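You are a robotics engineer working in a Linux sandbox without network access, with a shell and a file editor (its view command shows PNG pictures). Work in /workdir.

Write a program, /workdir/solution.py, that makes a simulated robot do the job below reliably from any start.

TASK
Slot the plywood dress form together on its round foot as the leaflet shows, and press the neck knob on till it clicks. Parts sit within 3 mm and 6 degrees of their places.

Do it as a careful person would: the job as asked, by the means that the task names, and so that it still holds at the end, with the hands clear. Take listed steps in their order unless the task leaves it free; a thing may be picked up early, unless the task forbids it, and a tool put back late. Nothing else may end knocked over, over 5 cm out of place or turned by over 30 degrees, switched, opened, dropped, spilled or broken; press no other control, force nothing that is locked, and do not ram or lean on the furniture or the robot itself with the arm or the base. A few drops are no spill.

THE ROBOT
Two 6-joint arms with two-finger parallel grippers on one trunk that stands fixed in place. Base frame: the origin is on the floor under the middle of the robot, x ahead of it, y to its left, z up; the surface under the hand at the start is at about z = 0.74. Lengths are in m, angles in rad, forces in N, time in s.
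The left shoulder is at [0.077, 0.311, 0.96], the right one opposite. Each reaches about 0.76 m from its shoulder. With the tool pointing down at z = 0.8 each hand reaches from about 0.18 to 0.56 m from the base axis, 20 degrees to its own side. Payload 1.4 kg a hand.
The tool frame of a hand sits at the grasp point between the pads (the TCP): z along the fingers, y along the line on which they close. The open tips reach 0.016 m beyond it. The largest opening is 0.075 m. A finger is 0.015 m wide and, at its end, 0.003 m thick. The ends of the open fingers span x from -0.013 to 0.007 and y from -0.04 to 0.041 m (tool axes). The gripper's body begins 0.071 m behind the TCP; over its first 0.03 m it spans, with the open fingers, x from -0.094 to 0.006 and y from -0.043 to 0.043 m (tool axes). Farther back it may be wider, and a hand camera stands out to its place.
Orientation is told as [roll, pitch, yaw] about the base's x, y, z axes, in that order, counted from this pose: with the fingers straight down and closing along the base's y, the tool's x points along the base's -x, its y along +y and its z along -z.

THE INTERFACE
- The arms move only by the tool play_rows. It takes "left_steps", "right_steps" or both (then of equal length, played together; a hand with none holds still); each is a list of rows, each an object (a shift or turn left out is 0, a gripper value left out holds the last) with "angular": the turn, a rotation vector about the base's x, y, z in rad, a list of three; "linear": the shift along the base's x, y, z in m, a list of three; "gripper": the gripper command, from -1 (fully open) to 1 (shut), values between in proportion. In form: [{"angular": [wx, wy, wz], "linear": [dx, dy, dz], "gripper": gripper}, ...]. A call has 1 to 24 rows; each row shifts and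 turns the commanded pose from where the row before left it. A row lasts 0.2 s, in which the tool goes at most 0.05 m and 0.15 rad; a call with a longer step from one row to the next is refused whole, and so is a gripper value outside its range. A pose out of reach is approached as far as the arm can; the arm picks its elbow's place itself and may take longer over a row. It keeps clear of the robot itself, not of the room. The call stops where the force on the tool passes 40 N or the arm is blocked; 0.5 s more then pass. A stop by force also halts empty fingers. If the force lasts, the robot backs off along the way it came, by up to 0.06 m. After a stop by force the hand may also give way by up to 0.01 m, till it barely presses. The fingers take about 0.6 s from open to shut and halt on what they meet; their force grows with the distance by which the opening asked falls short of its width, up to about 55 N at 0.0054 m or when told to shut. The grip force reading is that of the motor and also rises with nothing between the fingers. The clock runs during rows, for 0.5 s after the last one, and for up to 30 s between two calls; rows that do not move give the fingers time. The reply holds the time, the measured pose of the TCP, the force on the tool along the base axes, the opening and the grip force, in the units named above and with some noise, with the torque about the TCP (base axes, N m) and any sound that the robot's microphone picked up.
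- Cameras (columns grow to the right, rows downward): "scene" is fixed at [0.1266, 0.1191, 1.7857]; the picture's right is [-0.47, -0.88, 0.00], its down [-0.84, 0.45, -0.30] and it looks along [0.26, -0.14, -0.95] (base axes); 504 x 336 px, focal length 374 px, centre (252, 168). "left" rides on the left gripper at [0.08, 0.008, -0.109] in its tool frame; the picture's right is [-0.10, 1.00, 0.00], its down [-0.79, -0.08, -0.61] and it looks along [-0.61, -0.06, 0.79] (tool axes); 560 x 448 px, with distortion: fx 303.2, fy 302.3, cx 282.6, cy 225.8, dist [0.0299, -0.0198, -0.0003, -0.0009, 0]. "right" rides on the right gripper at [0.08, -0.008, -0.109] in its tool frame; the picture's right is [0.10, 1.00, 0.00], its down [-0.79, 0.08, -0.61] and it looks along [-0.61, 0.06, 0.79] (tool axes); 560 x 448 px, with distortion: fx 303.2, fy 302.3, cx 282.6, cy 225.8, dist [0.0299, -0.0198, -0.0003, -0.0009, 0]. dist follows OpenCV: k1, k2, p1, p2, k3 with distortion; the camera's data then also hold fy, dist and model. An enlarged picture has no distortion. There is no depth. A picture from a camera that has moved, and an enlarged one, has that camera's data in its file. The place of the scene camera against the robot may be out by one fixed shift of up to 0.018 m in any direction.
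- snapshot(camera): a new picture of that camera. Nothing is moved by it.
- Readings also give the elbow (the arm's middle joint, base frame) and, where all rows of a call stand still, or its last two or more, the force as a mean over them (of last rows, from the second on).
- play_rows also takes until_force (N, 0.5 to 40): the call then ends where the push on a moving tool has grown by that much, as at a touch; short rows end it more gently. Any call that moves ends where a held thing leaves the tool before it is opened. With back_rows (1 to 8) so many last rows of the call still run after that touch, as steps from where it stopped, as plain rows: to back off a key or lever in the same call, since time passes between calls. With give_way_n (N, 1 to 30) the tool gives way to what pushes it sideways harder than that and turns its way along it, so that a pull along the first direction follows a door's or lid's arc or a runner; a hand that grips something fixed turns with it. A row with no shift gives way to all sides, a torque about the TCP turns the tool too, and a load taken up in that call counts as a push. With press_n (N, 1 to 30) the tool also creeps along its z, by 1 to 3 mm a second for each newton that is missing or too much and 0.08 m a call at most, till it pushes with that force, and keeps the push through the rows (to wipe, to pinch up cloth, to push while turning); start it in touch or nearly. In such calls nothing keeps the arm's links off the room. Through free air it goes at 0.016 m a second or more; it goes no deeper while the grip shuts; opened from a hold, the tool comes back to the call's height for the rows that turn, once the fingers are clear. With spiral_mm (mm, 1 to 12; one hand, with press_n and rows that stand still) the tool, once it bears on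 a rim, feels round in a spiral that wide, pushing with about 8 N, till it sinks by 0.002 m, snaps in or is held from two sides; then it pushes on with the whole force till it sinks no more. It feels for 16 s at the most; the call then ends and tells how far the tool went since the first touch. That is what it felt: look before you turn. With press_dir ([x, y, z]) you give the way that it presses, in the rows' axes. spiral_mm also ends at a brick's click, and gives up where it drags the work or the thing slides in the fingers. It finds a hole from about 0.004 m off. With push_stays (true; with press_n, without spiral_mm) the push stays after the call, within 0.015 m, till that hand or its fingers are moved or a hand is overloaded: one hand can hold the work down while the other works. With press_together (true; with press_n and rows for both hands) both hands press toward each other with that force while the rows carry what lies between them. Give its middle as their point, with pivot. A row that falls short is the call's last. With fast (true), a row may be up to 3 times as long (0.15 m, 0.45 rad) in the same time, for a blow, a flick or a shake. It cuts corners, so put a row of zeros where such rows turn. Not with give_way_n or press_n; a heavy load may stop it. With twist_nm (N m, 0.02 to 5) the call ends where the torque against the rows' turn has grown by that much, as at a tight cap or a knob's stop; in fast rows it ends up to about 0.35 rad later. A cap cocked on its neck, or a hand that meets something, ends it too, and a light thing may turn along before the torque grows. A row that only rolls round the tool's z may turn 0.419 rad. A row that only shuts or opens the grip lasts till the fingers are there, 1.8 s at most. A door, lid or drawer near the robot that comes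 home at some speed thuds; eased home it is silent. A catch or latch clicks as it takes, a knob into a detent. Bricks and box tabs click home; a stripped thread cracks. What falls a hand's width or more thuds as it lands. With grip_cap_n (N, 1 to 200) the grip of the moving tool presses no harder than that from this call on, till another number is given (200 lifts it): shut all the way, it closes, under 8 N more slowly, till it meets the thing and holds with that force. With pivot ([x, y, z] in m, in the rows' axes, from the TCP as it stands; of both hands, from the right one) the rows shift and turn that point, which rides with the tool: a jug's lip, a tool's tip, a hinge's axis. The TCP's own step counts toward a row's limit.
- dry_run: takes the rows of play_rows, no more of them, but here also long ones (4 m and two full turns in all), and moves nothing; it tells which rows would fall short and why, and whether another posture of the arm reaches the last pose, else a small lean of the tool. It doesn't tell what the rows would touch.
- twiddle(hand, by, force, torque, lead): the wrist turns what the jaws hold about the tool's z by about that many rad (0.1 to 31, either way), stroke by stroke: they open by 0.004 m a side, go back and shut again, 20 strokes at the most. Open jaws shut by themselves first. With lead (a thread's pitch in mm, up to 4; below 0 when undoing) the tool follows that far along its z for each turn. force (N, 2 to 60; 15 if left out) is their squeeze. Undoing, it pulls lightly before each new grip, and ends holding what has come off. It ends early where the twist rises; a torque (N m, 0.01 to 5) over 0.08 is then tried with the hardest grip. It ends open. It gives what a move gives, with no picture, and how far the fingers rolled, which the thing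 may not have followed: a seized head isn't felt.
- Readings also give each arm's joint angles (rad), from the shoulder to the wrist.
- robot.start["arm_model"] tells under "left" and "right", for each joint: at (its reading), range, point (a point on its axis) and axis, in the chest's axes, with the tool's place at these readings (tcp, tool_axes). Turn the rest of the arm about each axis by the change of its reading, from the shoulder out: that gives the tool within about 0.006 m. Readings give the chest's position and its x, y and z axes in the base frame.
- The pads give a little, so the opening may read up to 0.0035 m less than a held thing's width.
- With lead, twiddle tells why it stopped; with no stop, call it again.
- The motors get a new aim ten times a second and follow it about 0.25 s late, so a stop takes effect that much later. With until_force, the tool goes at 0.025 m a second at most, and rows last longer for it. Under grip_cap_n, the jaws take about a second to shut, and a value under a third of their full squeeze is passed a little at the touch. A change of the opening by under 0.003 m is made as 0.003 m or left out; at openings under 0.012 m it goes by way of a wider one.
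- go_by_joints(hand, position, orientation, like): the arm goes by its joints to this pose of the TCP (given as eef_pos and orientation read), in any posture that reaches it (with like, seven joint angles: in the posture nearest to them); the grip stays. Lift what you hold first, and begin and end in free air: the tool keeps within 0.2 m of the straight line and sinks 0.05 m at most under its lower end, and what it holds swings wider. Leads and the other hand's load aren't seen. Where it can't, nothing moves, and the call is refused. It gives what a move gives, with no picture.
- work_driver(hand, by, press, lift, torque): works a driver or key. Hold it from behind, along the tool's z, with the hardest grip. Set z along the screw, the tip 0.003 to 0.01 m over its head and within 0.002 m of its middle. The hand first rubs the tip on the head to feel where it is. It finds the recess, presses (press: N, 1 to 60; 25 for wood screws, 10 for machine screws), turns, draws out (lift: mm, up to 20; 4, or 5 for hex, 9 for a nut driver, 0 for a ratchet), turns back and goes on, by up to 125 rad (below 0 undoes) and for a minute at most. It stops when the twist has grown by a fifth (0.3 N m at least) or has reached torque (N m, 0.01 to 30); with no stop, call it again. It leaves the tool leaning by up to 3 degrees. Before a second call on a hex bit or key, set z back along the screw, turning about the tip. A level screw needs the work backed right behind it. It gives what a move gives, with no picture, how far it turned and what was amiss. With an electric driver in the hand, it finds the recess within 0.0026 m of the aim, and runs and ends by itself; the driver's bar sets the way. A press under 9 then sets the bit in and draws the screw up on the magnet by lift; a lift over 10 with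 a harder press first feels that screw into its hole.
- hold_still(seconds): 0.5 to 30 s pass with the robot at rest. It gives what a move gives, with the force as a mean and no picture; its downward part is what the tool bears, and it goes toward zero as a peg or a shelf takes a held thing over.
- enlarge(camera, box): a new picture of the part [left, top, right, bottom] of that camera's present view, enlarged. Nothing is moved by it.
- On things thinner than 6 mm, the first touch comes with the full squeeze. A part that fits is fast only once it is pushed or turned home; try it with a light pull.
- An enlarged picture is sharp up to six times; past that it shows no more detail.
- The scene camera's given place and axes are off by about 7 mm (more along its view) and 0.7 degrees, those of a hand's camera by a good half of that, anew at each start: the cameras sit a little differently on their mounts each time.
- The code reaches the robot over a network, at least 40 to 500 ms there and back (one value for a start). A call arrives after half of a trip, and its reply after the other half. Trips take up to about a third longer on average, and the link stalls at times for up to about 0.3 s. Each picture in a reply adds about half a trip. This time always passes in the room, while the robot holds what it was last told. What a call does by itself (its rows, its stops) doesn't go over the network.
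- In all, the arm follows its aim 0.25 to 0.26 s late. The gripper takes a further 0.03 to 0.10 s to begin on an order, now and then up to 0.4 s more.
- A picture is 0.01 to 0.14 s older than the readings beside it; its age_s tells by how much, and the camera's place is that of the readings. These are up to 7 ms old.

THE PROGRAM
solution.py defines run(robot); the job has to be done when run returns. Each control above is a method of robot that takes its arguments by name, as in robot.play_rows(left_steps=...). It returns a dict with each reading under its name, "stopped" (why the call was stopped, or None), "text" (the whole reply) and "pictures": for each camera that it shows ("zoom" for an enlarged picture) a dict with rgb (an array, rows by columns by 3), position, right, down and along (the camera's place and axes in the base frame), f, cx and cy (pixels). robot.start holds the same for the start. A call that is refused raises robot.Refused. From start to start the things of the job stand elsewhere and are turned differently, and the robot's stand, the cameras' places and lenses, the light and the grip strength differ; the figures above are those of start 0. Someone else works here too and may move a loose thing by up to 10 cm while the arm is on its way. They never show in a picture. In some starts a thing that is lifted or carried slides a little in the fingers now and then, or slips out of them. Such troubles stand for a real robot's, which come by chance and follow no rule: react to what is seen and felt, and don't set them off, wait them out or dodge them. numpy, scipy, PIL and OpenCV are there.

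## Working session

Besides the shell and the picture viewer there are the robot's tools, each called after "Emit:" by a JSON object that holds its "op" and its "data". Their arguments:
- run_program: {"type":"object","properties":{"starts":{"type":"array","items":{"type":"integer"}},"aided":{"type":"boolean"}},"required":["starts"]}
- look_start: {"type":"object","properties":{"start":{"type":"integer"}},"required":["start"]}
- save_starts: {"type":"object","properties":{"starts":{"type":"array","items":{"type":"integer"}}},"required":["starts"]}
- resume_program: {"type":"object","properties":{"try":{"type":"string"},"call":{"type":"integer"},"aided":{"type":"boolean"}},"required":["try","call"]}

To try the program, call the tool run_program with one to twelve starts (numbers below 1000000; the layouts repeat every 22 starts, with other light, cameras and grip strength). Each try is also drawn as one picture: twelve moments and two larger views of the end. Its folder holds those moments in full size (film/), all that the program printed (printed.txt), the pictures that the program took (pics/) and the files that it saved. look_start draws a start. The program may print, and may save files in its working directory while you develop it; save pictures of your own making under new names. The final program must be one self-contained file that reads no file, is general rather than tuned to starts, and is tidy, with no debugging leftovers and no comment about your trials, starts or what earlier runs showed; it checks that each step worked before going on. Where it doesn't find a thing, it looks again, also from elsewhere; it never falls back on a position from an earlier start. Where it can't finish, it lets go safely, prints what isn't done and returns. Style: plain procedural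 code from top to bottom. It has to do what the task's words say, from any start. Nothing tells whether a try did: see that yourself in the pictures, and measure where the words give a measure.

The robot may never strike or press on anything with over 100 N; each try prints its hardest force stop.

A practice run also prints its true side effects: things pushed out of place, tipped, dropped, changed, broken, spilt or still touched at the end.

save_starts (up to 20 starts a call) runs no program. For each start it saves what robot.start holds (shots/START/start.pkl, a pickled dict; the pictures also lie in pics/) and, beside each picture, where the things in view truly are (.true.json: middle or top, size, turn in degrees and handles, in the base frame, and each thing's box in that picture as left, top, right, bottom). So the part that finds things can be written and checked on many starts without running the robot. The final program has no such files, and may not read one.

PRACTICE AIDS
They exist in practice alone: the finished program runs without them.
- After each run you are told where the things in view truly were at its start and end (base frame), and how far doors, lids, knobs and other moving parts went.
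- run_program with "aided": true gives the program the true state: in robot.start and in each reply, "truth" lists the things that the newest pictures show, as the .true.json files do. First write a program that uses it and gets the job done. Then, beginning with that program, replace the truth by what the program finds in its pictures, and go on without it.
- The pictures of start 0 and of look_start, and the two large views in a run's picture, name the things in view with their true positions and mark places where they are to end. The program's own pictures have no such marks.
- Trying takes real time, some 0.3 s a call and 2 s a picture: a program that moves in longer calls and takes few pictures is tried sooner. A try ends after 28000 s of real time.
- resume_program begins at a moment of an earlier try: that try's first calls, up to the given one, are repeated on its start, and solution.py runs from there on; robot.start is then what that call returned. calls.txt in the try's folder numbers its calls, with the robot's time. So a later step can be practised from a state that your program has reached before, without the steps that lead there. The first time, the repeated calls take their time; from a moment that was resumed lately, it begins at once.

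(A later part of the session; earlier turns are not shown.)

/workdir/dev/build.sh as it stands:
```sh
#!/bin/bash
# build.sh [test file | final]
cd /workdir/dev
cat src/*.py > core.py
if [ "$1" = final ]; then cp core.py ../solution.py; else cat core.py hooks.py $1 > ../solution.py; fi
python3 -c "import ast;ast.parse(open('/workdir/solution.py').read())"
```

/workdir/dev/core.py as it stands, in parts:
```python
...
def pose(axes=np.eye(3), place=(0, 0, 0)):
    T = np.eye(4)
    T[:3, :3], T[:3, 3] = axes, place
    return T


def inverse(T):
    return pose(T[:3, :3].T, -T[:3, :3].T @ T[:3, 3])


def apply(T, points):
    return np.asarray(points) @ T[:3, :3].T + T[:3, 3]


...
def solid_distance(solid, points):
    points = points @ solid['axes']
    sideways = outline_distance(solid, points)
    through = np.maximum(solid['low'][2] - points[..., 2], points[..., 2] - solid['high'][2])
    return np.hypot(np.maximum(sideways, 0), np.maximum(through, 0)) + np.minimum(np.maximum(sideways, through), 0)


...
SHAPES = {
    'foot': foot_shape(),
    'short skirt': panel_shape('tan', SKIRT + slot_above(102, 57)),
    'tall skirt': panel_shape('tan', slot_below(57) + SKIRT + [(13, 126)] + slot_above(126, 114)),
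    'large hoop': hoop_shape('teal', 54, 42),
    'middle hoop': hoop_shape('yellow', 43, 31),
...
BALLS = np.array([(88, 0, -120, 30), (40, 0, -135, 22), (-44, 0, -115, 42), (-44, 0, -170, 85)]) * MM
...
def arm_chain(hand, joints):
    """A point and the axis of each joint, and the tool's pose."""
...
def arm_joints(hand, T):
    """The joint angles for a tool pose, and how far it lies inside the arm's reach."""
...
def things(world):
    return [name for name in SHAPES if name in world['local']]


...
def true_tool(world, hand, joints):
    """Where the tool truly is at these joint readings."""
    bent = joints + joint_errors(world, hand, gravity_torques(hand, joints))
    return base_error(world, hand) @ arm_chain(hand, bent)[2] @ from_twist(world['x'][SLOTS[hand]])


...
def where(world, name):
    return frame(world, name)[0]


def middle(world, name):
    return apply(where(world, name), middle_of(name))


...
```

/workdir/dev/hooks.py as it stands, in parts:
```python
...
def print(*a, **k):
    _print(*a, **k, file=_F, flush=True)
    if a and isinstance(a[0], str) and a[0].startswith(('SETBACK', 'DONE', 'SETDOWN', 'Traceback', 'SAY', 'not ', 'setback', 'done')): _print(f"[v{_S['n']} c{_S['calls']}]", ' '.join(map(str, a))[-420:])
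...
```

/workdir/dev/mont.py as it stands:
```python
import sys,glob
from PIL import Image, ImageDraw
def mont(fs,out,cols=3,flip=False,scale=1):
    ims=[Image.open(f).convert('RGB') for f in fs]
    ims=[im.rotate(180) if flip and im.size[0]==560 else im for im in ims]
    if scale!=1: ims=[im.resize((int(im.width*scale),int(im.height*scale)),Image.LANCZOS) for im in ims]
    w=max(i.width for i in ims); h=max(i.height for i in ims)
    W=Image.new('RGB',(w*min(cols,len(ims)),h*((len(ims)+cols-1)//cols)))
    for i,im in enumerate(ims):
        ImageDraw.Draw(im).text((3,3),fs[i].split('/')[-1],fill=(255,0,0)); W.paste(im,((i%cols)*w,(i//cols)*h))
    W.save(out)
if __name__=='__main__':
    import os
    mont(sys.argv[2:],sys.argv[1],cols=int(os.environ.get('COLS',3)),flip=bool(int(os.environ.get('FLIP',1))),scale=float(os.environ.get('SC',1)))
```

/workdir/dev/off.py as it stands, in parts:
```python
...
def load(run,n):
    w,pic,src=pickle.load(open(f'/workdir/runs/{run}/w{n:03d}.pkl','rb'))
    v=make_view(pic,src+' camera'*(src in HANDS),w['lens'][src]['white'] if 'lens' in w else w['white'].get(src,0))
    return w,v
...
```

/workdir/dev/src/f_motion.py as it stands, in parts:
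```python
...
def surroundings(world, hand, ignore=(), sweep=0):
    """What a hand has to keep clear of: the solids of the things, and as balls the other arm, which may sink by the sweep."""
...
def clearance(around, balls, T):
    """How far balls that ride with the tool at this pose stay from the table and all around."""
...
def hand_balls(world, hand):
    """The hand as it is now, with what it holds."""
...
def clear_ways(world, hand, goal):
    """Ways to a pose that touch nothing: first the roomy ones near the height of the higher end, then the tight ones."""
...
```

Emit:
{"op": "run_program", "data": {"starts": [13,7,4,5,6,8], "aided": true}}

```text
start 13: the program ran to its end; ended at 776 s after 467 calls; force stops 0; side effects: none; picture: runs/022_start13/film.png
truly, at the start (base frame, m): weighted round foot middle [0.498, 0.033, 0.751], turned -30.0 degrees; short skirt panel middle [0.474, 0.296, 0.799], turned -95.0 degrees; tall skirt panel middle [0.629, 0.283, 0.811], turned -95.0 degrees; wide bodice panel middle [0.558, 0.339, 0.792], turned -95.0 degrees; narrow bodice panel middle [0.55, 0.238, 0.78], turned -95.0 degrees; large hoop middle [0.61, -0.215, 0.758], turned -90.0 degrees; middle hoop middle [0.47, -0.267, 0.758], turned -90.0 degrees; small hoop middle [0.5, -0.14, 0.758], turned -90.0 degrees; neck knob middle [0.327, -0.117, 0.753], turned -85.0 degrees; cardboard base middle [0.576, -0.457, 0.745], turned 61.0 degrees; dress hoop board middle [0.54, -0.205, 0.748], turned -90.0 degrees; dress panel board middle [0.534, 0.291, 0.75], turned -95.0 degrees
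truly, at the end (base frame, m): weighted round foot middle [0.499, 0.03, 0.751], turned -8.0 degrees; short skirt panel middle [0.499, 0.031, 0.801], turned -98.0 degrees; tall skirt panel middle [0.499, 0.031, 0.813], turned 172.0 degrees; wide bodice panel middle [0.499, 0.031, 0.896], turned -98.0 degrees; narrow bodice panel middle [0.502, 0.031, 0.908], turned 172.0 degrees; large hoop middle [0.499, 0.031, 0.78], turned -70.0 degrees; middle hoop middle [0.499, 0.031, 0.806], turned -40.0 degrees; small hoop middle [0.499, 0.031, 0.83], turned -51.0 degrees; neck knob middle [0.499, 0.031, 0.941], turned -128.0 degrees; dress panel board middle [0.534, 0.291, 0.75], turned -95.0 degrees; cardboard base middle [0.576, -0.457, 0.745], turned 61.0 degrees; dress hoop board middle [0.54, -0.205, 0.748], turned -90.0 degrees
[v161 c464] done: the knob has clicked
views 161 calls 467 real 545 sim 775.7

start 7: the program ran to its end; ended at 897 s after 545 calls; force stops 0; side effects: none; picture: runs/022_start7/film.png
truly, at the start (base frame, m): weighted round foot middle [0.487, 0.07, 0.751], turned 27.0 degrees; short skirt panel middle [0.449, 0.313, 0.799], turned -73.0 degrees; tall skirt panel middle [0.597, 0.358, 0.811], turned -73.0 degrees; wide bodice panel middle [0.511, 0.384, 0.792], turned -73.0 degrees; narrow bodice panel middle [0.54, 0.287, 0.78], turned -73.0 degrees; large hoop middle [0.622, -0.167, 0.758], turned -90.0 degrees; middle hoop middle [0.482, -0.219, 0.758], turned -90.0 degrees; small hoop middle [0.512, -0.092, 0.758], turned -90.0 degrees; neck knob middle [0.363, -0.184, 0.753], turned 105.0 degrees; cardboard base middle [0.539, -0.407, 0.745], turned 100.0 degrees; dress panel board middle [0.506,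 0.331, 0.75], turned -73.0 degrees; dress hoop board middle [0.552, -0.157, 0.748], turned -90.0 degrees
truly, at the end (base frame, m): weighted round foot middle [0.487, 0.07, 0.751], turned 26.0 degrees; short skirt panel middle [0.488, 0.071, 0.801], turned -154.0 degrees; tall skirt panel middle [0.488, 0.07, 0.813], turned -64.0 degrees; wide bodice panel middle [0.488, 0.07, 0.896], turned -154.0 degrees; narrow bodice panel middle [0.487, 0.073, 0.908], turned -64.0 degrees; large hoop middle [0.488, 0.07, 0.78], turned -91.0 degrees; middle hoop middle [0.487, 0.07, 0.806], turned -100.0 degrees; small hoop middle [0.488, 0.07, 0.83], turned -22.0 degrees; neck knob middle [0.488, 0.07, 0.941], turned 23.0 degrees; dress panel board middle [0.506, 0.331, 0.75], turned -73.0 degrees; cardboard base middle [0.539, -0.407, 0.745], turned 100.0 degrees; dress hoop board middle [0.552, -0.157, 0.748], turned -90.0 degrees
[v145 c385] setback: the knob is not where it was
[v154 c425] SETDOWN knob 0.87 [ 0.35 -0.09  0.76] -240.00000000000003 42.0
[v158 c448] setback: the right hand was held up
[v182 c542] done: the knob has clicked
views 182 calls 545 real 633 sim 896.9

start 4: the program ran to its end; ended at 766 s after 479 calls; force stops 0; side effects: none; picture: runs/022_start4/film.png
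truly, at the start (base frame, m): weighted round foot middle [0.578, 0.062, 0.751], turned 7.0 degrees; short skirt panel middle [0.442, 0.299, 0.799], turned -84.0 degrees; tall skirt panel middle [0.596, 0.316, 0.811], turned -84.0 degrees; wide bodice panel middle [0.516, 0.358, 0.792], turned -84.0 degrees; narrow bodice panel middle [0.527, 0.257, 0.78], turned -84.0 degrees; large hoop middle [0.61, -0.165, 0.758], turned -90.0 degrees; middle hoop middle [0.47, -0.217, 0.758], turned -90.0 degrees; small hoop middle [0.5, -0.09, 0.758], turned -90.0 degrees; neck knob middle [0.551, -0.274, 0.761], turned 84.0 degrees; cardboard base middle [0.575, -0.397, 0.745], turned 71.0 degrees; dress panel board middle [0.502, 0.306, 0.75], turned -84.0 degrees
truly, at the end (base frame, m): weighted round foot middle [0.579, 0.06, 0.751], turned 17.0 degrees; short skirt panel middle [0.579, 0.06, 0.801], turned -73.0 degrees; tall skirt panel middle [0.579, 0.06, 0.813], turned -163.0 degrees; wide bodice panel middle [0.579, 0.06, 0.896], turned -72.0 degrees; narrow bodice panel middle [0.582, 0.061, 0.908], turned -162.0 degrees; large hoop middle [0.579, 0.06, 0.78], turned -50.0 degrees; middle hoop middle [0.578, 0.061, 0.806], turned -50.0 degrees; small hoop middle [0.578, 0.06, 0.83], turned -120.0 degrees; neck knob middle [0.579, 0.06, 0.941], turned 105.0 degrees; dress panel board middle [0.501, 0.306, 0.75], turned -84.0 degrees; cardboard base middle [0.575, -0.397, 0.745], turned 71.0 degrees; dress hoop board middle [0.54, -0.155, 0.748], turned -90.0 degrees
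[v161 c476] done: the knob has clicked
views 161 calls 479 real 541 sim 766.0

start 5: the program ran to its end; ended at 1037 s after 522 calls; force stops 0; side effects: none; picture: runs/022_start5/film.png
truly, at the start (base frame, m): weighted round foot middle [0.565, -0.014, 0.751], turned -140.0 degrees; short skirt panel middle [0.467, 0.247, 0.799], turned -91.0 degrees; tall skirt panel middle [0.622, 0.243, 0.811], turned -91.0 degrees; wide bodice panel middle [0.548, 0.295, 0.792], turned -91.0 degrees; narrow bodice panel middle [0.546, 0.194, 0.78], turned -91.0 degrees; large hoop middle [0.61, -0.265, 0.758], turned -90.0 degrees; middle hoop middle [0.47, -0.317, 0.758], turned -90.0 degrees; small hoop middle [0.5, -0.19, 0.758], turned -90.0 degrees; neck knob middle [0.566, -0.375, 0.761], turned -32.0 degrees; cardboard base middle [0.522, -0.495, 0.745], turned 78.0 degrees; dress panel board middle [0.527, 0.245, 0.75], turned -91.0 degrees
truly, at the end (base frame, m): weighted round foot middle [0.568, -0.014, 0.751], turned -162.0 degrees; short skirt panel middle [0.568, -0.014, 0.801], turned -162.0 degrees; tall skirt panel middle [0.569, -0.014, 0.813], turned -71.0 degrees; wide bodice panel middle [0.569, -0.014, 0.896], turned -162.0 degrees; narrow bodice panel middle [0.568, -0.011, 0.908], turned -71.0 degrees; large hoop middle [0.568, -0.015, 0.78], turned -38.0 degrees; middle hoop middle [0.568, -0.015, 0.806], turned -103.0 degrees; small hoop middle [0.568, -0.014, 0.83], turned -39.0 degrees; neck knob middle [0.569, -0.014, 0.941], turned 14.0 degrees; cardboard base middle [0.522, -0.495, 0.745], turned 78.0 degrees; dress hoop board middle [0.54, -0.255, 0.748], turned -90.0 degrees; dress panel board middle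 [0.527, 0.245, 0.75], turned -91.0 degrees
[v180 c519] not confirmed by the last look: short skirt
[v180 c519] done: the knob has clicked
views 180 calls 522 real 676 sim 1036.5

start 6: the program ran to its end; ended at 1252 s after 638 calls; force stops 0; side effects: none; picture: runs/022_start6/film.png
truly, at the start (base frame, m): weighted round foot middle [0.461, 0.086, 0.751], turned 167.0 degrees; short skirt panel middle [0.456, 0.322, 0.799], turned -89.0 degrees; tall skirt panel middle [0.611, 0.323, 0.811], turned -89.0 degrees; wide bodice panel middle [0.536, 0.373, 0.792], turned -89.0 degrees; narrow bodice panel middle [0.537, 0.271, 0.78], turned -89.0 degrees; large hoop middle [0.61, -0.165, 0.758], turned -90.0 degrees; middle hoop middle [0.47, -0.217, 0.758], turned -90.0 degrees; small hoop middle [0.5, -0.09, 0.758], turned -90.0 degrees; neck knob middle [0.441, 0.007, 0.753], turned 156.0 degrees; cardboard base middle [0.516, -0.401, 0.745], turned 75.0 degrees; dress panel board middle [0.516, 0.322, 0.75], turned -89.0 degrees
truly, at the end (base frame, m): weighted round foot middle [0.462, 0.085, 0.751], turned 177.0 degrees; short skirt panel middle [0.563, 0.119, 0.778], turned -29.0 degrees; tall skirt panel middle [0.571, 0.13, 0.774], turned 120.0 degrees; wide bodice panel middle [0.617, 0.206, 0.763], turned -28.0 degrees; narrow bodice panel middle [0.624, 0.22, 0.764], turned 173.0 degrees; large hoop middle [0.584, 0.134, 0.76], turned -61.0 degrees; middle hoop middle [0.597, 0.15, 0.759], turned -99.0 degrees; small hoop middle [0.606, 0.175, 0.761], turned -50.0 degrees; neck knob middle [0.337, 0.101, 0.753], turned 150.0 degrees; cardboard base middle [0.516, -0.401, 0.745], turned 75.0 degrees; dress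 panel board middle [0.516, 0.322, 0.75], turned -90.0 degrees; dress hoop board middle [0.54, -0.155, 0.748], turned -90.0 degrees
[v153 c401] setback: the left hand was held up
[v161 c440] SETDOWN knob 0.94 [0.43 0.27 0.76] 60.0 39.00000000000032
[v161 c440] setback: the left hand has no free way
[v164 c452] SETDOWN knob 0.94 [0.43 0.27 0.76] 59.99999999999997 39.00000000000025
[v164 c452] setback: the left hand has no free way
[v167 c464] SETDOWN knob 0.94 [0.43 0.27 0.76] 59.99999999999997 39.00000000000034
[v167 c464] setback: the left hand has no free way
[v170 c476] SETDOWN knob 0.94 [0.43 0.27 0.76] 59.99999999999994 39.000000000000334
[v170 c476] setback: the left hand has no free way
[v173 c488] SETDOWN knob 0.91 [0.43 0.25 0.76] -120.00000000000001 39.000000000000284
[v180 c521] setback: the knob cannot be seen over the form
[v183 c534] setback: the form cannot be found
[v185 c543] setback: the knob cannot be seen over the form
[v188 c555] setback: the form cannot be found
[v190 c564] setback: the knob cannot be seen over the form
[v193 c574] setback: the form cannot be found
[v195 c583] setback: the knob cannot be seen over the form
[v198 c593] setback: the form cannot be found
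[v200 c602] setback: the knob cannot be seen over the form
[v203 c612] setback: the form cannot be found
[v204 c613] SETDOWN knob 0.97 [0.35 0.1  0.76] 59.99999999999994 30.000000000000423
[v207 c635] not done: not in its seat: knob
[v207 c635] not confirmed by the last look: short skirt, tall skirt, large hoop, middle hoop, small hoop, wide bodice, narrow bodice
[v207 c635] not done: the knob has not clicked
views 207 calls 638 real 886 sim 1251.4

start 8: the program ran to its end; ended at 913 s after 577 calls; force stops 0; side effects: none; picture: runs/022_start8/film.png
truly, at the start (base frame, m): weighted round foot middle [0.518, 0.025, 0.751], turned -72.0 degrees; short skirt panel middle [0.455, 0.262, 0.799], turned -91.0 degrees; tall skirt panel middle [0.61, 0.258, 0.811], turned -91.0 degrees; wide bodice panel middle [0.536, 0.31, 0.792], turned -91.0 degrees; narrow bodice panel middle [0.533, 0.209, 0.78], turned -91.0 degrees; large hoop middle [0.61, -0.215, 0.758], turned -90.0 degrees; middle hoop middle [0.47, -0.267, 0.758], turned -90.0 degrees; small hoop middle [0.5, -0.14, 0.758], turned -90.0 degrees; neck knob middle [0.554, -0.306, 0.761], turned 139.0 degrees; cardboard base middle [0.498, -0.429, 0.745], turned 100.0 degrees; dress panel board middle [0.515, 0.261, 0.75], turned -91.0 degrees; dress hoop board middle [0.54, -0.205, 0.748], turned -90.0 degrees
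truly, at the end (base frame, m): weighted round foot middle [0.518, 0.025, 0.751], turned -73.0 degrees; short skirt panel middle [0.518, 0.025, 0.801], turned -162.0 degrees; tall skirt panel middle [0.518, 0.025, 0.813], turned -72.0 degrees; wide bodice panel middle [0.518, 0.025, 0.896], turned -163.0 degrees; narrow bodice panel middle [0.517, 0.029, 0.908], turned -73.0 degrees; large hoop middle [0.518, 0.025, 0.78], turned -25.0 degrees; middle hoop middle [0.517, 0.025, 0.806], turned -44.0 degrees; small hoop middle [0.519, 0.025, 0.83], turned -25.0 degrees; neck knob middle [0.518, 0.026, 0.941], turned -155.0 degrees; cardboard base middle [0.498, -0.429, 0.745], turned 100.0 degrees; dress panel board middle [0.514, 0.261, 0.75], turned -91.0 degrees; dress hoop board middle [0.54, -0.205, 0.748], turned -90.0 degrees
[v159 c420] setback: the knob is not where it was
[v165 c453] setback: the knob is not where it was
[v169 c481] setback: the knob is not where it was
[v190 c574] done: the knob has clicked
views 190 calls 577 real 644 sim 913.0
```

```bash
cd /workdir/runs; cat > ../dev/lg.sh <<'EOF'
#!/bin/bash
# lg.sh run from_view to_view [grep -v pattern]
awk -v a=$2 -v b=$3 '/^-- view/{n=$3} n>=a && n<=b' /workdir/runs/$1/log.txt | grep -v -E "${4:-^$}" | sed -E 's/ +/ /g; s/\[ /[/g' | cut -c1-${W:-170}
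EOF
chmod +x ../dev/lg.sh; ../dev/lg.sh 022_start6 149 154 "saw  (foot|short|tall|large|middle|small|wide|narrow|panel|hoop)"; echo ....; ../dev/lg.sh 022_start6 156 161 "saw  (foot|short|tall|large|middle|small|wide|narrow|panel|hoop)"; echo ....;  ../dev/lg.sh 022_start6 173 179 "saw  (foot|short|tall|large|middle|small|wide|narrow|panel|hoop)"
```

```text
-- view 149 right f=1001 call 379 t=476
-- view 150 left f=865 call 380 t=477
 TRUE-ERR (part axes) [0.32 -0.68 0.06] true rel [3.06 0.04 11.99] tilts 0 0
SEATED narrow bodice [0.05 0.93 0.88]
 play right 33 rows [-76.48 -445.79 -21.28] at [283.4 -417.8 989.5] F [0.2, 0.3, -0.4] open 0.0747 lag 1 
 play left 18 rows [-188.05 329.26 11.58] at [280. 414. 990.8] F [3.1, 1.2, 0.4] open 0.0298 lag 2 
PLAN knob ('left', (-125, 0)) 0 0.61 heading -88 tilt 136
 play left 1 rows [0. 0. 0.] -0.28 at [279.1 414.7 990.8] F [-0.1, -1.9, -1.2] open 0.0478 lag 2 
 play left 38 rows [160.53 -403.99 -193.34] at [438.9 8.9 800.7] F [0.4, 0.0, 0.5] open 0.0478 lag 3 
-- view 151 left f=1323 call 390 t=492
 saw knob n1 sup 0.95 col 0.98 share 0.81 off [0.14 0.76 -4.36] [-0.8 0.61 -0.61]
 play left 4 rows [0.48 1.57 -22.81] at [438.9 10.4 778.5] F [0.2, 0.0, -0.2] open 0.0478 lag 4 
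-- view 152 left f=1358 call 392 t=494
 saw knob n1 sup 1.00 col 0.99 share 0.73 off [-0.06 0.14 -0.73] [-0.54 -0.61 0.47]
 play left 4 rows [1.18 -0.09 -21.08] at [440.5 9.3 759.6] F [-1.3, 1.3, 2.5] open 0.0478 lag 6 
-- view 153 left f=1320 call 394 t=496
 play left 5 rows [-0.49 1. -2.18] at [439.4 11.7 759.5] F [-0.8, 1.2, 3.2] open 0.0478 lag 8 
 play left 6 rows [0.58 -1.4 -2.09] at [439.3 11.5 759.4] F [-0.8, 0.9, 4.9] open 0.0478 lag 10 
 play left 6 rows [0.54 -0.96 -1.59] at [439.3 11.4 759.2] F [-3.8, 2.0, 5.5] open 0.0478 lag 11 
 play left 6 rows [0.54 -0.89 -1.43] at [438.1 10.4 759.1] F [-2.1, 1.9, 8.2] open 0.0478 lag 13 
 play left 6 rows [1.11 -0.07 -1.01] at [439.2 11.4 759.2] F [-1.6, 1.9, 7.3] open 0.0478 lag 14 
 play left 6 rows [0.44 -0.67 -1.07] at [439.1 11.3 759.2] F [-4.1, 2.0, 7.7] open 0.0478 lag 15 
 play left 2 rows [-3.48 2.63 14.46] at [438.4 11.4 760.3] F [0.4, -0.8, 0.0] open 0.0478 lag 1 
setback: the left hand was held up
 play left 1 rows [0. 0. 0.] at [438.4 11.4 760.1] F [-0.5, -0.7, 0.5] open 0.0478 lag 0 
 play left 1 rows [0. 0. 0.] -0.43466666666666676 at [439.9 10.7 760.9] F [0.9, 0.7, 0.2] open 0.0538 lag 2 
 play left 6 rows [0.35 0.25 40.08] at [439.2 12.7 795.1] F [-1.0, 1.3, -0.8] open 0.0538 lag 5 
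 play right 1 rows [0.21 0.52 0.04] at [282.6 -417.4 989.5] F [1.2, -0.1, 0.1] open 0.0747 lag 0 
 play left 1 rows [0. 0. 0.] -1.0 at [439.4 12.2 795.5] F [-0.1, 1.3, -0.5] open 0.0747 lag 5 
 play left 32 rows [-136.78 160.15 127.09] at [303.5 171. 926.5] F [1.7, -2.2, 1.8] open 0.0747 lag 2 
-- view 154 left f=545 call 410 t=509
 MISS short skirt n3 sup 0.60 col 0.47 share 0.22 off [1.35 -1.19 0.38] [-0.32 -1.83 -0.84]
 play left 27 rows [-23.93 242.51 60.41] at [279.2 413. 985.9] F [-1.3, -2.7, -1.6] open 0.0747 lag 2 
 play right 35 rows [38.2 384.9 -59.8] at [321.8 -31.6 931.4] F [-0.1, 0.4, 0.8] open 0.0747 lag 2 
....
-- view 156 left f=1360 call 424 t=526
 saw knob n1 sup 0.92 col 0.93 share 1.00 off [-0.43 0.41 -0.39] [-2.31 -0.33 -1.01]
 play left 36 rows [-63.3 373.76 106.49] at [279.2 415.9 985.7] F [2.4, 0.8, 0.4] open 0.0747 lag 3 
PLAN knob ('left', (-130, 0)) 0 0.37 heading -93 tilt 137
 play left 1 rows [0. 0. 0.] -0.28 at [278.6 415.6 984.9] F [0.6, -0.3, 0.8] open 0.0478 lag 3 
 play left 36 rows [161.62 -404.62 -185.18] at [440.3 9.9 803.9] F [2.0, -2.9, 0.1] open 0.0478 lag 3 
-- view 157 left f=1359 call 432 t=534
 saw knob n1 sup 0.96 col 1.00 share 0.83 off [0.06 0.05 -0.51] [-0.68 -0.01 0.66]
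 play left 4 rows [0.28 1.43 -24.65] at [440.3 9.9 778.9] F [-0.3, 0.6, 0.0] open 0.0478 lag 4 
-- view 158 left f=1358 call 434 t=536
 saw knob n1 sup 0.99 col 0.99 share 0.71 off [0.11 0.15 0.36] [0.09 -0.12 0.1 ]
 play left 3 rows [0.16 1.23 -19.72] at [439.7 11.6 759.2] F [0.6, -0.4, 1.8] open 0.0478 lag 3 
-- view 159 left f=1354 call 436 t=537
 play left 1 rows [0. 0. 0.] 1.0 at [439.6 12.3 758.7] F [-1.4, 0.5, 0.2] open 0.0244 lag 2 
 play left 6 rows [0.33 0.26 40.06] at [438.9 13.5 790.9] F [0.7, -0.4, -1.0] open 0.0244 lag 6 
-- view 160 left f=1284 call 439 t=539
 saw knob n1 sup 0.99 col 0.99 share 0.80 off [-1.16 -0.7 -0.09] [-0.31 1.91 -0.03]
FIT knob 0
-- view 161 scene f=761 call 440 t=541
 MISS short skirt n2 sup 0.33 col 0.99 share 0.32 off [0.5 0.68 -0.75] [-0.42 1.32 -0.59]
 saw knob n2 sup 0.82 col 0.78 share 0.76 off [-1.02 0.39 0.46] [0.95 0.56 0.21]
SETDOWN knob 0.94 [0.43 0.27 0.76] 60.0 39.00000000000032
setback: the left hand has no free way
 play left 1 rows [0.13 -0.44 -6.47] at [441. 12.5 791.2] F [-5.4, 4.5, 0.2] open 0.0244 lag 2 
 play left 1 rows [0.06 -0.06 0.04] at [440.7 11.9 791.4] F [-0.3, 0.9, 0.2] open 0.0244 lag 1 
....
-- view 173 scene f=738 call 488 t=633
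 MISS short skirt n2 sup 0.27 col 0.77 share 0.25 off [-0.59 0.8 -1.57] [1.5 0.08 -1.1 ]
 saw knob n2 sup 0.81 col 0.76 share 0.61 off [-0.06 -0.1 -0.1 ] [-0.04 -0.07 0.15]
SETDOWN knob 0.91 [0.43 0.25 0.76] -120.00000000000001 39.000000000000284
 play left 58 rows [-23.01 246.62 -4.01] at [418.5 258.2 785.4] F [-0.6, 0.7, 2.0] open 0.0244 lag 1 
 play left 8 rows [-0.57 -0.44 -30.65] at [419.4 259.1 763. ] F [-1.9, 1.4, 5.1] open 0.0244 lag 7 
 play left 1 rows [1.72 1.58 7.11] at [419.9 258.8 763.5] F [0.5, -0.3, 0.7] open 0.0244 lag 1 
 play left 1 rows [0. 0. 0.] -0.06666666666666665 at [420.7 258.4 763.9] F [-0.3, -0.4, 1.1] open 0.0395 lag 1 
 play left 8 rows [0.54 0.14 50.01] at [419.2 260.1 810.3] F [0.2, -1.0, -1.2] open 0.0395 lag 4 
-- view 174 left f=1353 call 497 t=654
 saw knob n1 sup 0.99 col 0.92 share 1.00 off [-0.75 1.01 2.46] [-0.75 -1.55 0.85]
 play left 31 rows [-137.76 151.9 177.05] at [282.9 411.5 988.6] F [1.1, -0.4, -0.8] open 0.0395 lag 2 
PLAN knob ('left', (60, 0)) 0.73 0.89 heading 60 tilt 88
 play left 1 rows [0. 0. 0.] -0.28 at [282.9 411.1 988.3] F [0.1, 0.0, -0.7] open 0.0475 lag 2 
 play left 25 rows [143.96 -151.54 -179.66] at [426.4 260.4 810.2] F [-3.5, -0.4, 2.3] open 0.0475 lag 1 
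-- view 175 left f=1354 call 505 t=661
 saw knob n1 sup 0.99 col 0.93 share 1.00 off [0.51 0.76 1.63] [-0.36 1.37 -0.79]
 play left 4 rows [-0.48 -0.94 -21.48] at [426.3 258.9 790.2] F [-5.3, -0.2, 0.9] open 0.0475 lag 1 
-- view 176 left f=1354 call 507 t=662
 saw knob n1 sup 1.00 col 0.93 share 1.00 off [0.2 0.04 -0.08] [-0.88 -0.13 0.34]
 play left 4 rows [0.33 0.53 -21.18] at [426.7 258.6 768.6] F [-1.6, -0.6, 1.5] open 0.0475 lag 0 
-- view 177 left f=1309 call 509 t=664
 saw knob n1 sup 1.00 col 0.94 share 1.00 off [0.22 0.34 -0.12] [0.31 0.13 0. ]
 play left 6 rows [-0.35 0.97 0.28] at [426.8 259.2 769.2] F [-4.4, -0.9, 2.2] open 0.0475 lag 1 
 play left 1 rows [0. 0. 0.] 1.0 at [425.2 259.6 768.8] F [-0.8, 0.3, 0.4] open 0.0244 lag 1 
 play left 6 rows [0.28 -0.04 40. ] at [424.7 259.4 803.4] F [-0.1, -0.2, -0.6] open 0.0244 lag 5 
-- view 178 left f=1261 call 513 t=667
 saw knob n1 sup 1.00 col 0.85 share 0.85 off [0.47 0.51 0.12] [-0.18 0.93 0.4 ]
FIT knob 0.92
 play left 54 rows [40.62 -171.36 163.42] at [464.2 88.9 970.5] F [-1.0, 2.0, -0.5] open 0.0244 lag 3 
 play right 15 rows [179.34 277.28 41.27] at [458. -142.9 1032.3] F [-4.3, 0.6, -2.5] open 0.0747 lag 0 
-- view 179 right f=1126 call 520 t=679
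 MISS wide bodice n3 sup 0.10 col 1.00 share 1.00 off [15.11 -1.56 -10.49] [-4.17 -43.5 27.02]
 MISS narrow bodice n2 sup 0.02 col 0.05 share 0.74 off [-2.23 -0.3 1.02] [2.88 6.36 15. ]
```

```bash
cd /workdir/runs/022_start6; FLIP=0 COLS=4 SC=0.7 python3 /workdir/dev/mont.py /tmp/m.png v151.jpg v153.jpg v154.jpg v157.jpg v160.jpg v173.jpg v174.jpg v175.jpg v176.jpg v177.jpg v178.jpg v179.jpg
```

```text
(no output)
```

View /tmp/m.png

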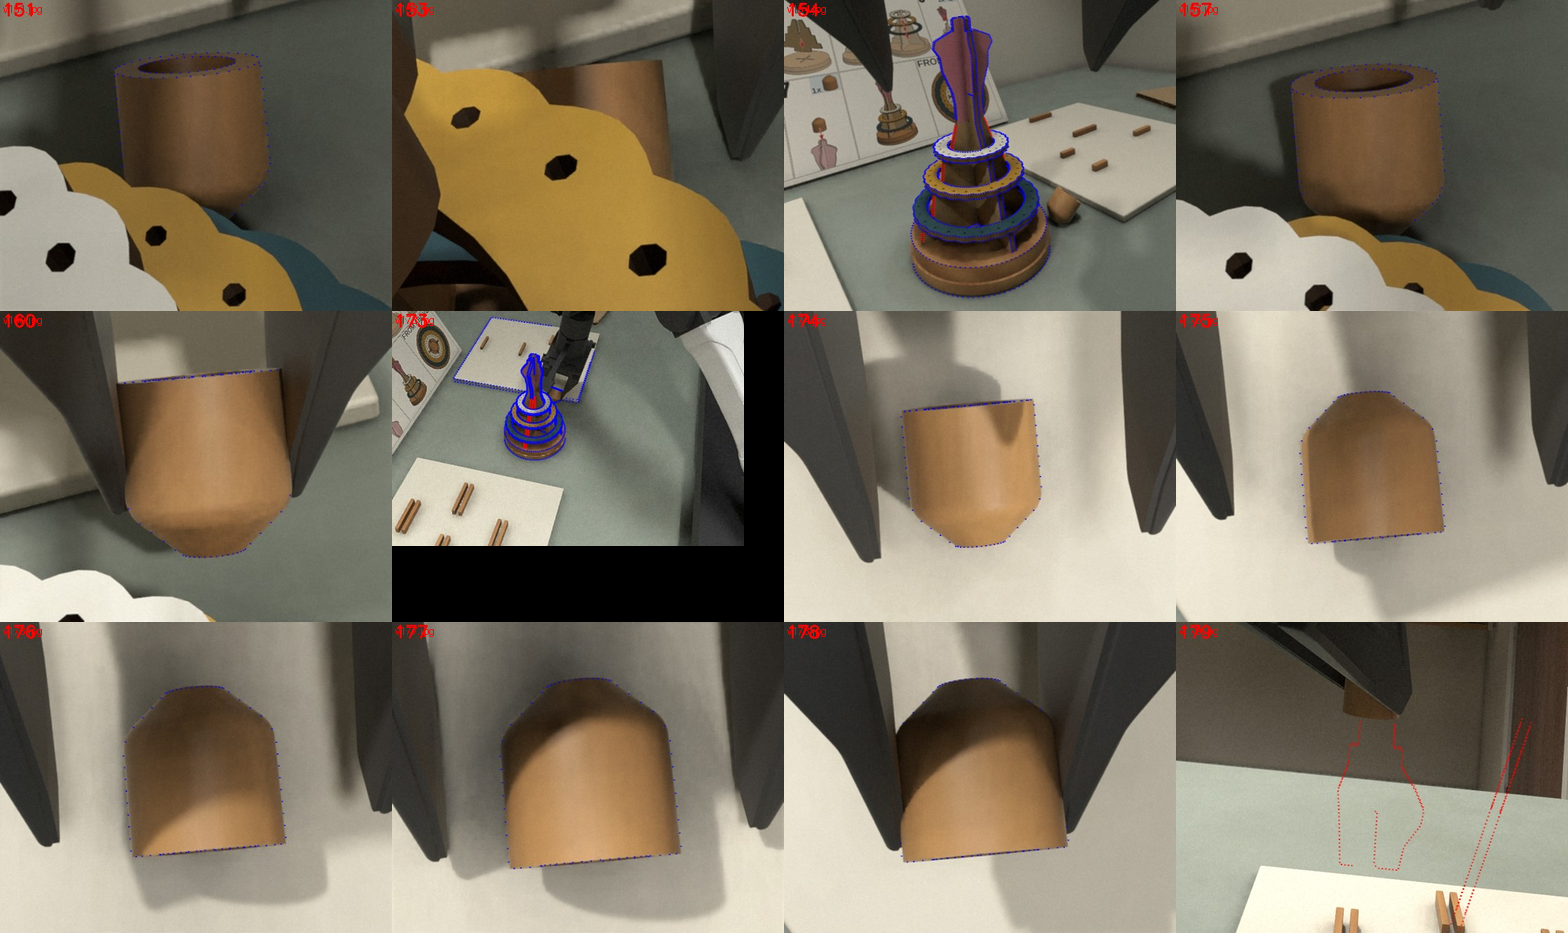

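```bash
cd /workdir/dev; ./build.sh; cat > h5.py <<'EOF'
from off import *
w,v=load('022_start6',173); hand='left'
w2,_=load('022_start6',174)
goal=pose(where(w2,hand)[:3,:3],where(w2,hand)[:3,3]-Z*0.02)
around,balls=surroundings(w,hand),hand_balls(w,hand)
print('start',where(w,hand)[:3,3], clearance(around,balls,where(w,hand)), 'foot', middle(w,'foot'))
names=[n for n in things(w) if w['parent'][n]!=hand]
def worst(P,r):
    return min((round((solid_distance(s,apply(inverse(where(w,n)),P))-r).min()*1000),n,int((solid_distance(s,apply(inverse(where(w,n)),P))-r).argmin())) for n in names for s in SHAPES[n]['solids'])
for k,way in enumerate(islice(clear_ways(w,hand,goal),1)):
    for T in way[::2]:
        j=arm_joints(hand,T)[0]; TT=true_tool(w,hand,j); J=arm_chain(hand,j)[0]
        print(TT[:3,3]*1000,'cam',apply(TT,BALLS[0,:3])*1000,worst(apply(TT,BALLS[:,:3]),BALLS[:,3]),worst(apply(TT,balls[:,:3]),balls[:,3])[:2],'arm',worst(np.linspace(J[2],J[3],8),0.04), j)
EOF
python3 h5.py; grep -n "^48[89]\|^49[0-9]" ../runs/022_start6/calls.txt; ls ../runs/022_start6/film
```

```text
start [0.45 0.01 0.79] -0.00020158931133688537 foot [0.47 0.09 0.75]
[451.52   5.02 790.9 ] cam [437.2  109.73 895.67] (0, 'narrow bodice', 0) (0, 'narrow bodice') arm (102, 'wide bodice', 7) [ 0.72  0.9   1.28  0.77  1.58 -0.86]
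[452.13   4.49 838.12] cam [437.79 109.22 942.86] (5, 'narrow bodice', 0) (5, 'narrow bodice') arm (140, 'narrow bodice', 7) [ 0.72  0.84  1.2   0.92  1.58 -0.86]
[461.47  34.87 863.36] cam [438.66 139.44 966.75] (32, 'wide bodice', 0) (10, 'wide bodice') arm (149, 'narrow bodice', 7) [ 0.65  0.77  1.22  0.96  1.57 -0.84]
[470.5   75.23 880.25] cam [436.39 178.47 981.84] (31, 'narrow bodice', 2) (-2, 'narrow bodice') arm (154, 'wide bodice', 7) [ 0.57  0.7   1.27  0.98  1.56 -0.81]
[474.82 115.56 896.1 ] cam [429.51 216.2  995.92] (35, 'narrow bodice', 2) (-2, 'narrow bodice') arm (162, 'wide bodice', 7) [ 0.48  0.63  1.33  0.99  1.55 -0.78]
[474.55 155.26 910.85] cam [ 418.3   252.02 1008.92] (59, 'narrow bodice', 2) (16, 'wide bodice') arm (191, 'narrow bodice', 7) [ 0.39  0.56  1.38  1.    1.53 -0.75]
[469.9  193.73 924.45] cam [ 403.11  285.39 1020.79] (93, 'narrow bodice', 2) (54, 'wide bodice') arm (215, 'narrow bodice', 7) [ 0.31  0.49  1.44  1.01  1.52 -0.71]
[461.16 230.44 936.85] cam [ 384.36  315.82 1031.5 ] (126, 'wide bodice', 2) (88, 'narrow bodice') arm (240, 'wide bodice', 7) [ 0.22  0.42  1.49  1.02  1.51 -0.68]
[448.67 264.91 948.02] cam [ 362.55  342.88 1041.01] (160, 'wide bodice', 2) (121, 'wide bodice') arm (266, 'wide bodice', 7) [ 0.13  0.35  1.54  1.03  1.5  -0.65]
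[432.86 296.72 957.91] cam [ 338.21  366.25 1049.29] (194, 'wide bodice', 3) (154, 'wide bodice') arm (293, 'wide bodice', 7) [ 0.05  0.27  1.6   1.05  1.49 -0.62]
[414.19 325.51 966.51] cam [ 311.92  385.66 1056.33] (224, 'wide bodice', 3) (188, 'wide bodice') arm (320, 'wide bodice', 7) [-0.04  0.2   1.65  1.06  1.48 -0.59]
[393.18 351.03 973.79] cam [ 284.31  400.94 1062.11] (254, 'wide bodice', 3) (220, 'wide bodice') arm (346, 'wide bodice', 7) [-0.13  0.13  1.71  1.07  1.47 -0.56]
[370.34 373.07 979.76] cam [ 255.98  412.04 1066.63] (282, 'wide bodice', 3) (251, 'wide bodice') arm (371, 'wide bodice', 7) [-0.21  0.06  1.76  1.08  1.46 -0.52]
[346.23 391.53 984.4 ] cam [ 227.55  418.96 1069.89] (308, 'wide bodice', 3) (280, 'wide bodice') arm (395, 'wide bodice', 7) [-0.3  -0.01  1.82  1.09  1.45 -0.49]
[321.37 406.4  987.72] cam [ 199.63  421.83 1071.89] (331, 'wide bodice', 3) (307, 'wide bodice') arm (416, 'wide bodice', 7) [-0.39 -0.08  1.87  1.11  1.44 -0.46]
[296.31 417.74 989.74] cam [ 172.78  420.84 1072.66] (353, 'wide bodice', 3) (332, 'wide bodice') arm (435, 'wide bodice', 7) [-0.47 -0.15  1.93  1.12  1.43 -0.43]
[300.43 419.41 978.83] cam [ 180.76  428.16 1066.84] (337, 'wide bodice', 3) (317, 'wide bodice') arm (420, 'wide bodice', 7) [-0.43 -0.13  1.94  1.09  1.48 -0.49]
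[314.79 416.72 964.43] cam [ 202.38  436.02 1060.  ] (308, 'wide bodice', 3) (289, 'wide bodice') arm (392, 'wide bodice', 7) [-0.35 -0.07  1.95  1.05  1.55 -0.59]
[329.58 411.75 950.69] cam [ 226.32  439.89 1054.08] (277, 'wide bodice', 3) (262, 'wide bodice') arm (362, 'wide bodice', 7) [-0.26 -0.01  1.96  1.01  1.63 -0.68]
[344.52 404.35 937.6 ] cam [ 252.07  439.18 1048.88] (245, 'wide bodice', 3) (236, 'wide bodice') arm (331, 'wide bodice', 7) [-0.17  0.05  1.96  0.97  1.7  -0.78]
[359.32 394.43 925.13] cam [ 278.93  433.4  1044.13] (212, 'wide bodice', 3) (212, 'wide bodice') arm (299, 'wide bodice', 7) [-0.09  0.11  1.97  0.93  1.78 -0.87]
[373.64 381.9  913.23] cam [ 306.1   422.18 1039.57] (178, 'wide bodice', 3) (178, 'wide bodice') arm (266, 'wide bodice', 7) [ 0.    0.17  1.97  0.89  1.85 -0.97]
[387.09 366.75 901.85] cam [ 332.66  405.32 1034.87] (144, 'wide bodice', 3) (144, 'wide bodice') arm (234, 'wide bodice', 7) [ 0.09  0.23  1.98  0.85  1.93 -1.06]
[399.29 349.03 890.92] cam [ 357.62  382.83 1029.71] (111, 'wide bodice', 3) (111, 'wide bodice') arm (201, 'wide bodice', 7) [ 0.17  0.29  1.99  0.81  2.   -1.16]
[409.84 328.88 880.35] cam [ 379.94  354.93 1023.78] (81, 'wide bodice', 3) (81, 'wide bodice') arm (171, 'narrow bodice', 7) [ 0.26  0.35  1.99  0.77  2.08 -1.25]
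[418.32 306.48 870.06] cam [ 398.63  322.05 1016.74] (56, 'wide bodice', 3) (56, 'wide bodice') arm (142, 'narrow bodice', 7) [ 0.35  0.41  2.    0.73  2.15 -1.35]
[424.37 282.13 859.98] cam [ 412.76  284.87 1008.31] (40, 'narrow bodice', 3) (40, 'narrow bodice') arm (117, 'narrow bodice', 7) [ 0.43  0.47  2.    0.68  2.23 -1.44]
[427.66 256.18 850.02] cam [421.5  244.27 998.22] (36, 'narrow bodice', 3) (36, 'narrow bodice') arm (101, 'narrow bodice', 7) [ 0.52  0.53  2.01  0.64  2.3  -1.54]
[428.85 255.5  820.12] cam [422.71 243.59 968.32] (27, 'narrow bodice', 3) (27, 'narrow bodice') arm (85, 'narrow bodice', 7) [ 0.52  0.62  2.02  0.55  2.3  -1.54]
[427.66 256.18 790.48] cam [421.51 244.27 938.69] (28, 'narrow bodice', 3) (28, 'narrow bodice') arm (80, 'narrow bodice', 7) [ 0.52  0.7   2.04  0.45  2.3  -1.54]
488:488 882.2 s enlarge
489:489 885.6 s dry_run
490:490 891.2 s play_rows
491:491 896.8 s play_rows
492:492 899.7 s play_rows
493:493 902.0 s play_rows
494:494 903.1 s play_rows
495:495 904.3 s play_rows
496:496 906.7 s play_rows
497:497 907.0 s enlarge
498:498 907.8 s dry_run
499:499 913.5 s play_rows
00_0s.png
01_41s.png
02_91s.png
03_137s.png
04_195s.png
05_279s.png
06_431s.png
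07_592s.png
08_734s.png
09_860s.png
10_1067s.png
11_1252s.png
```

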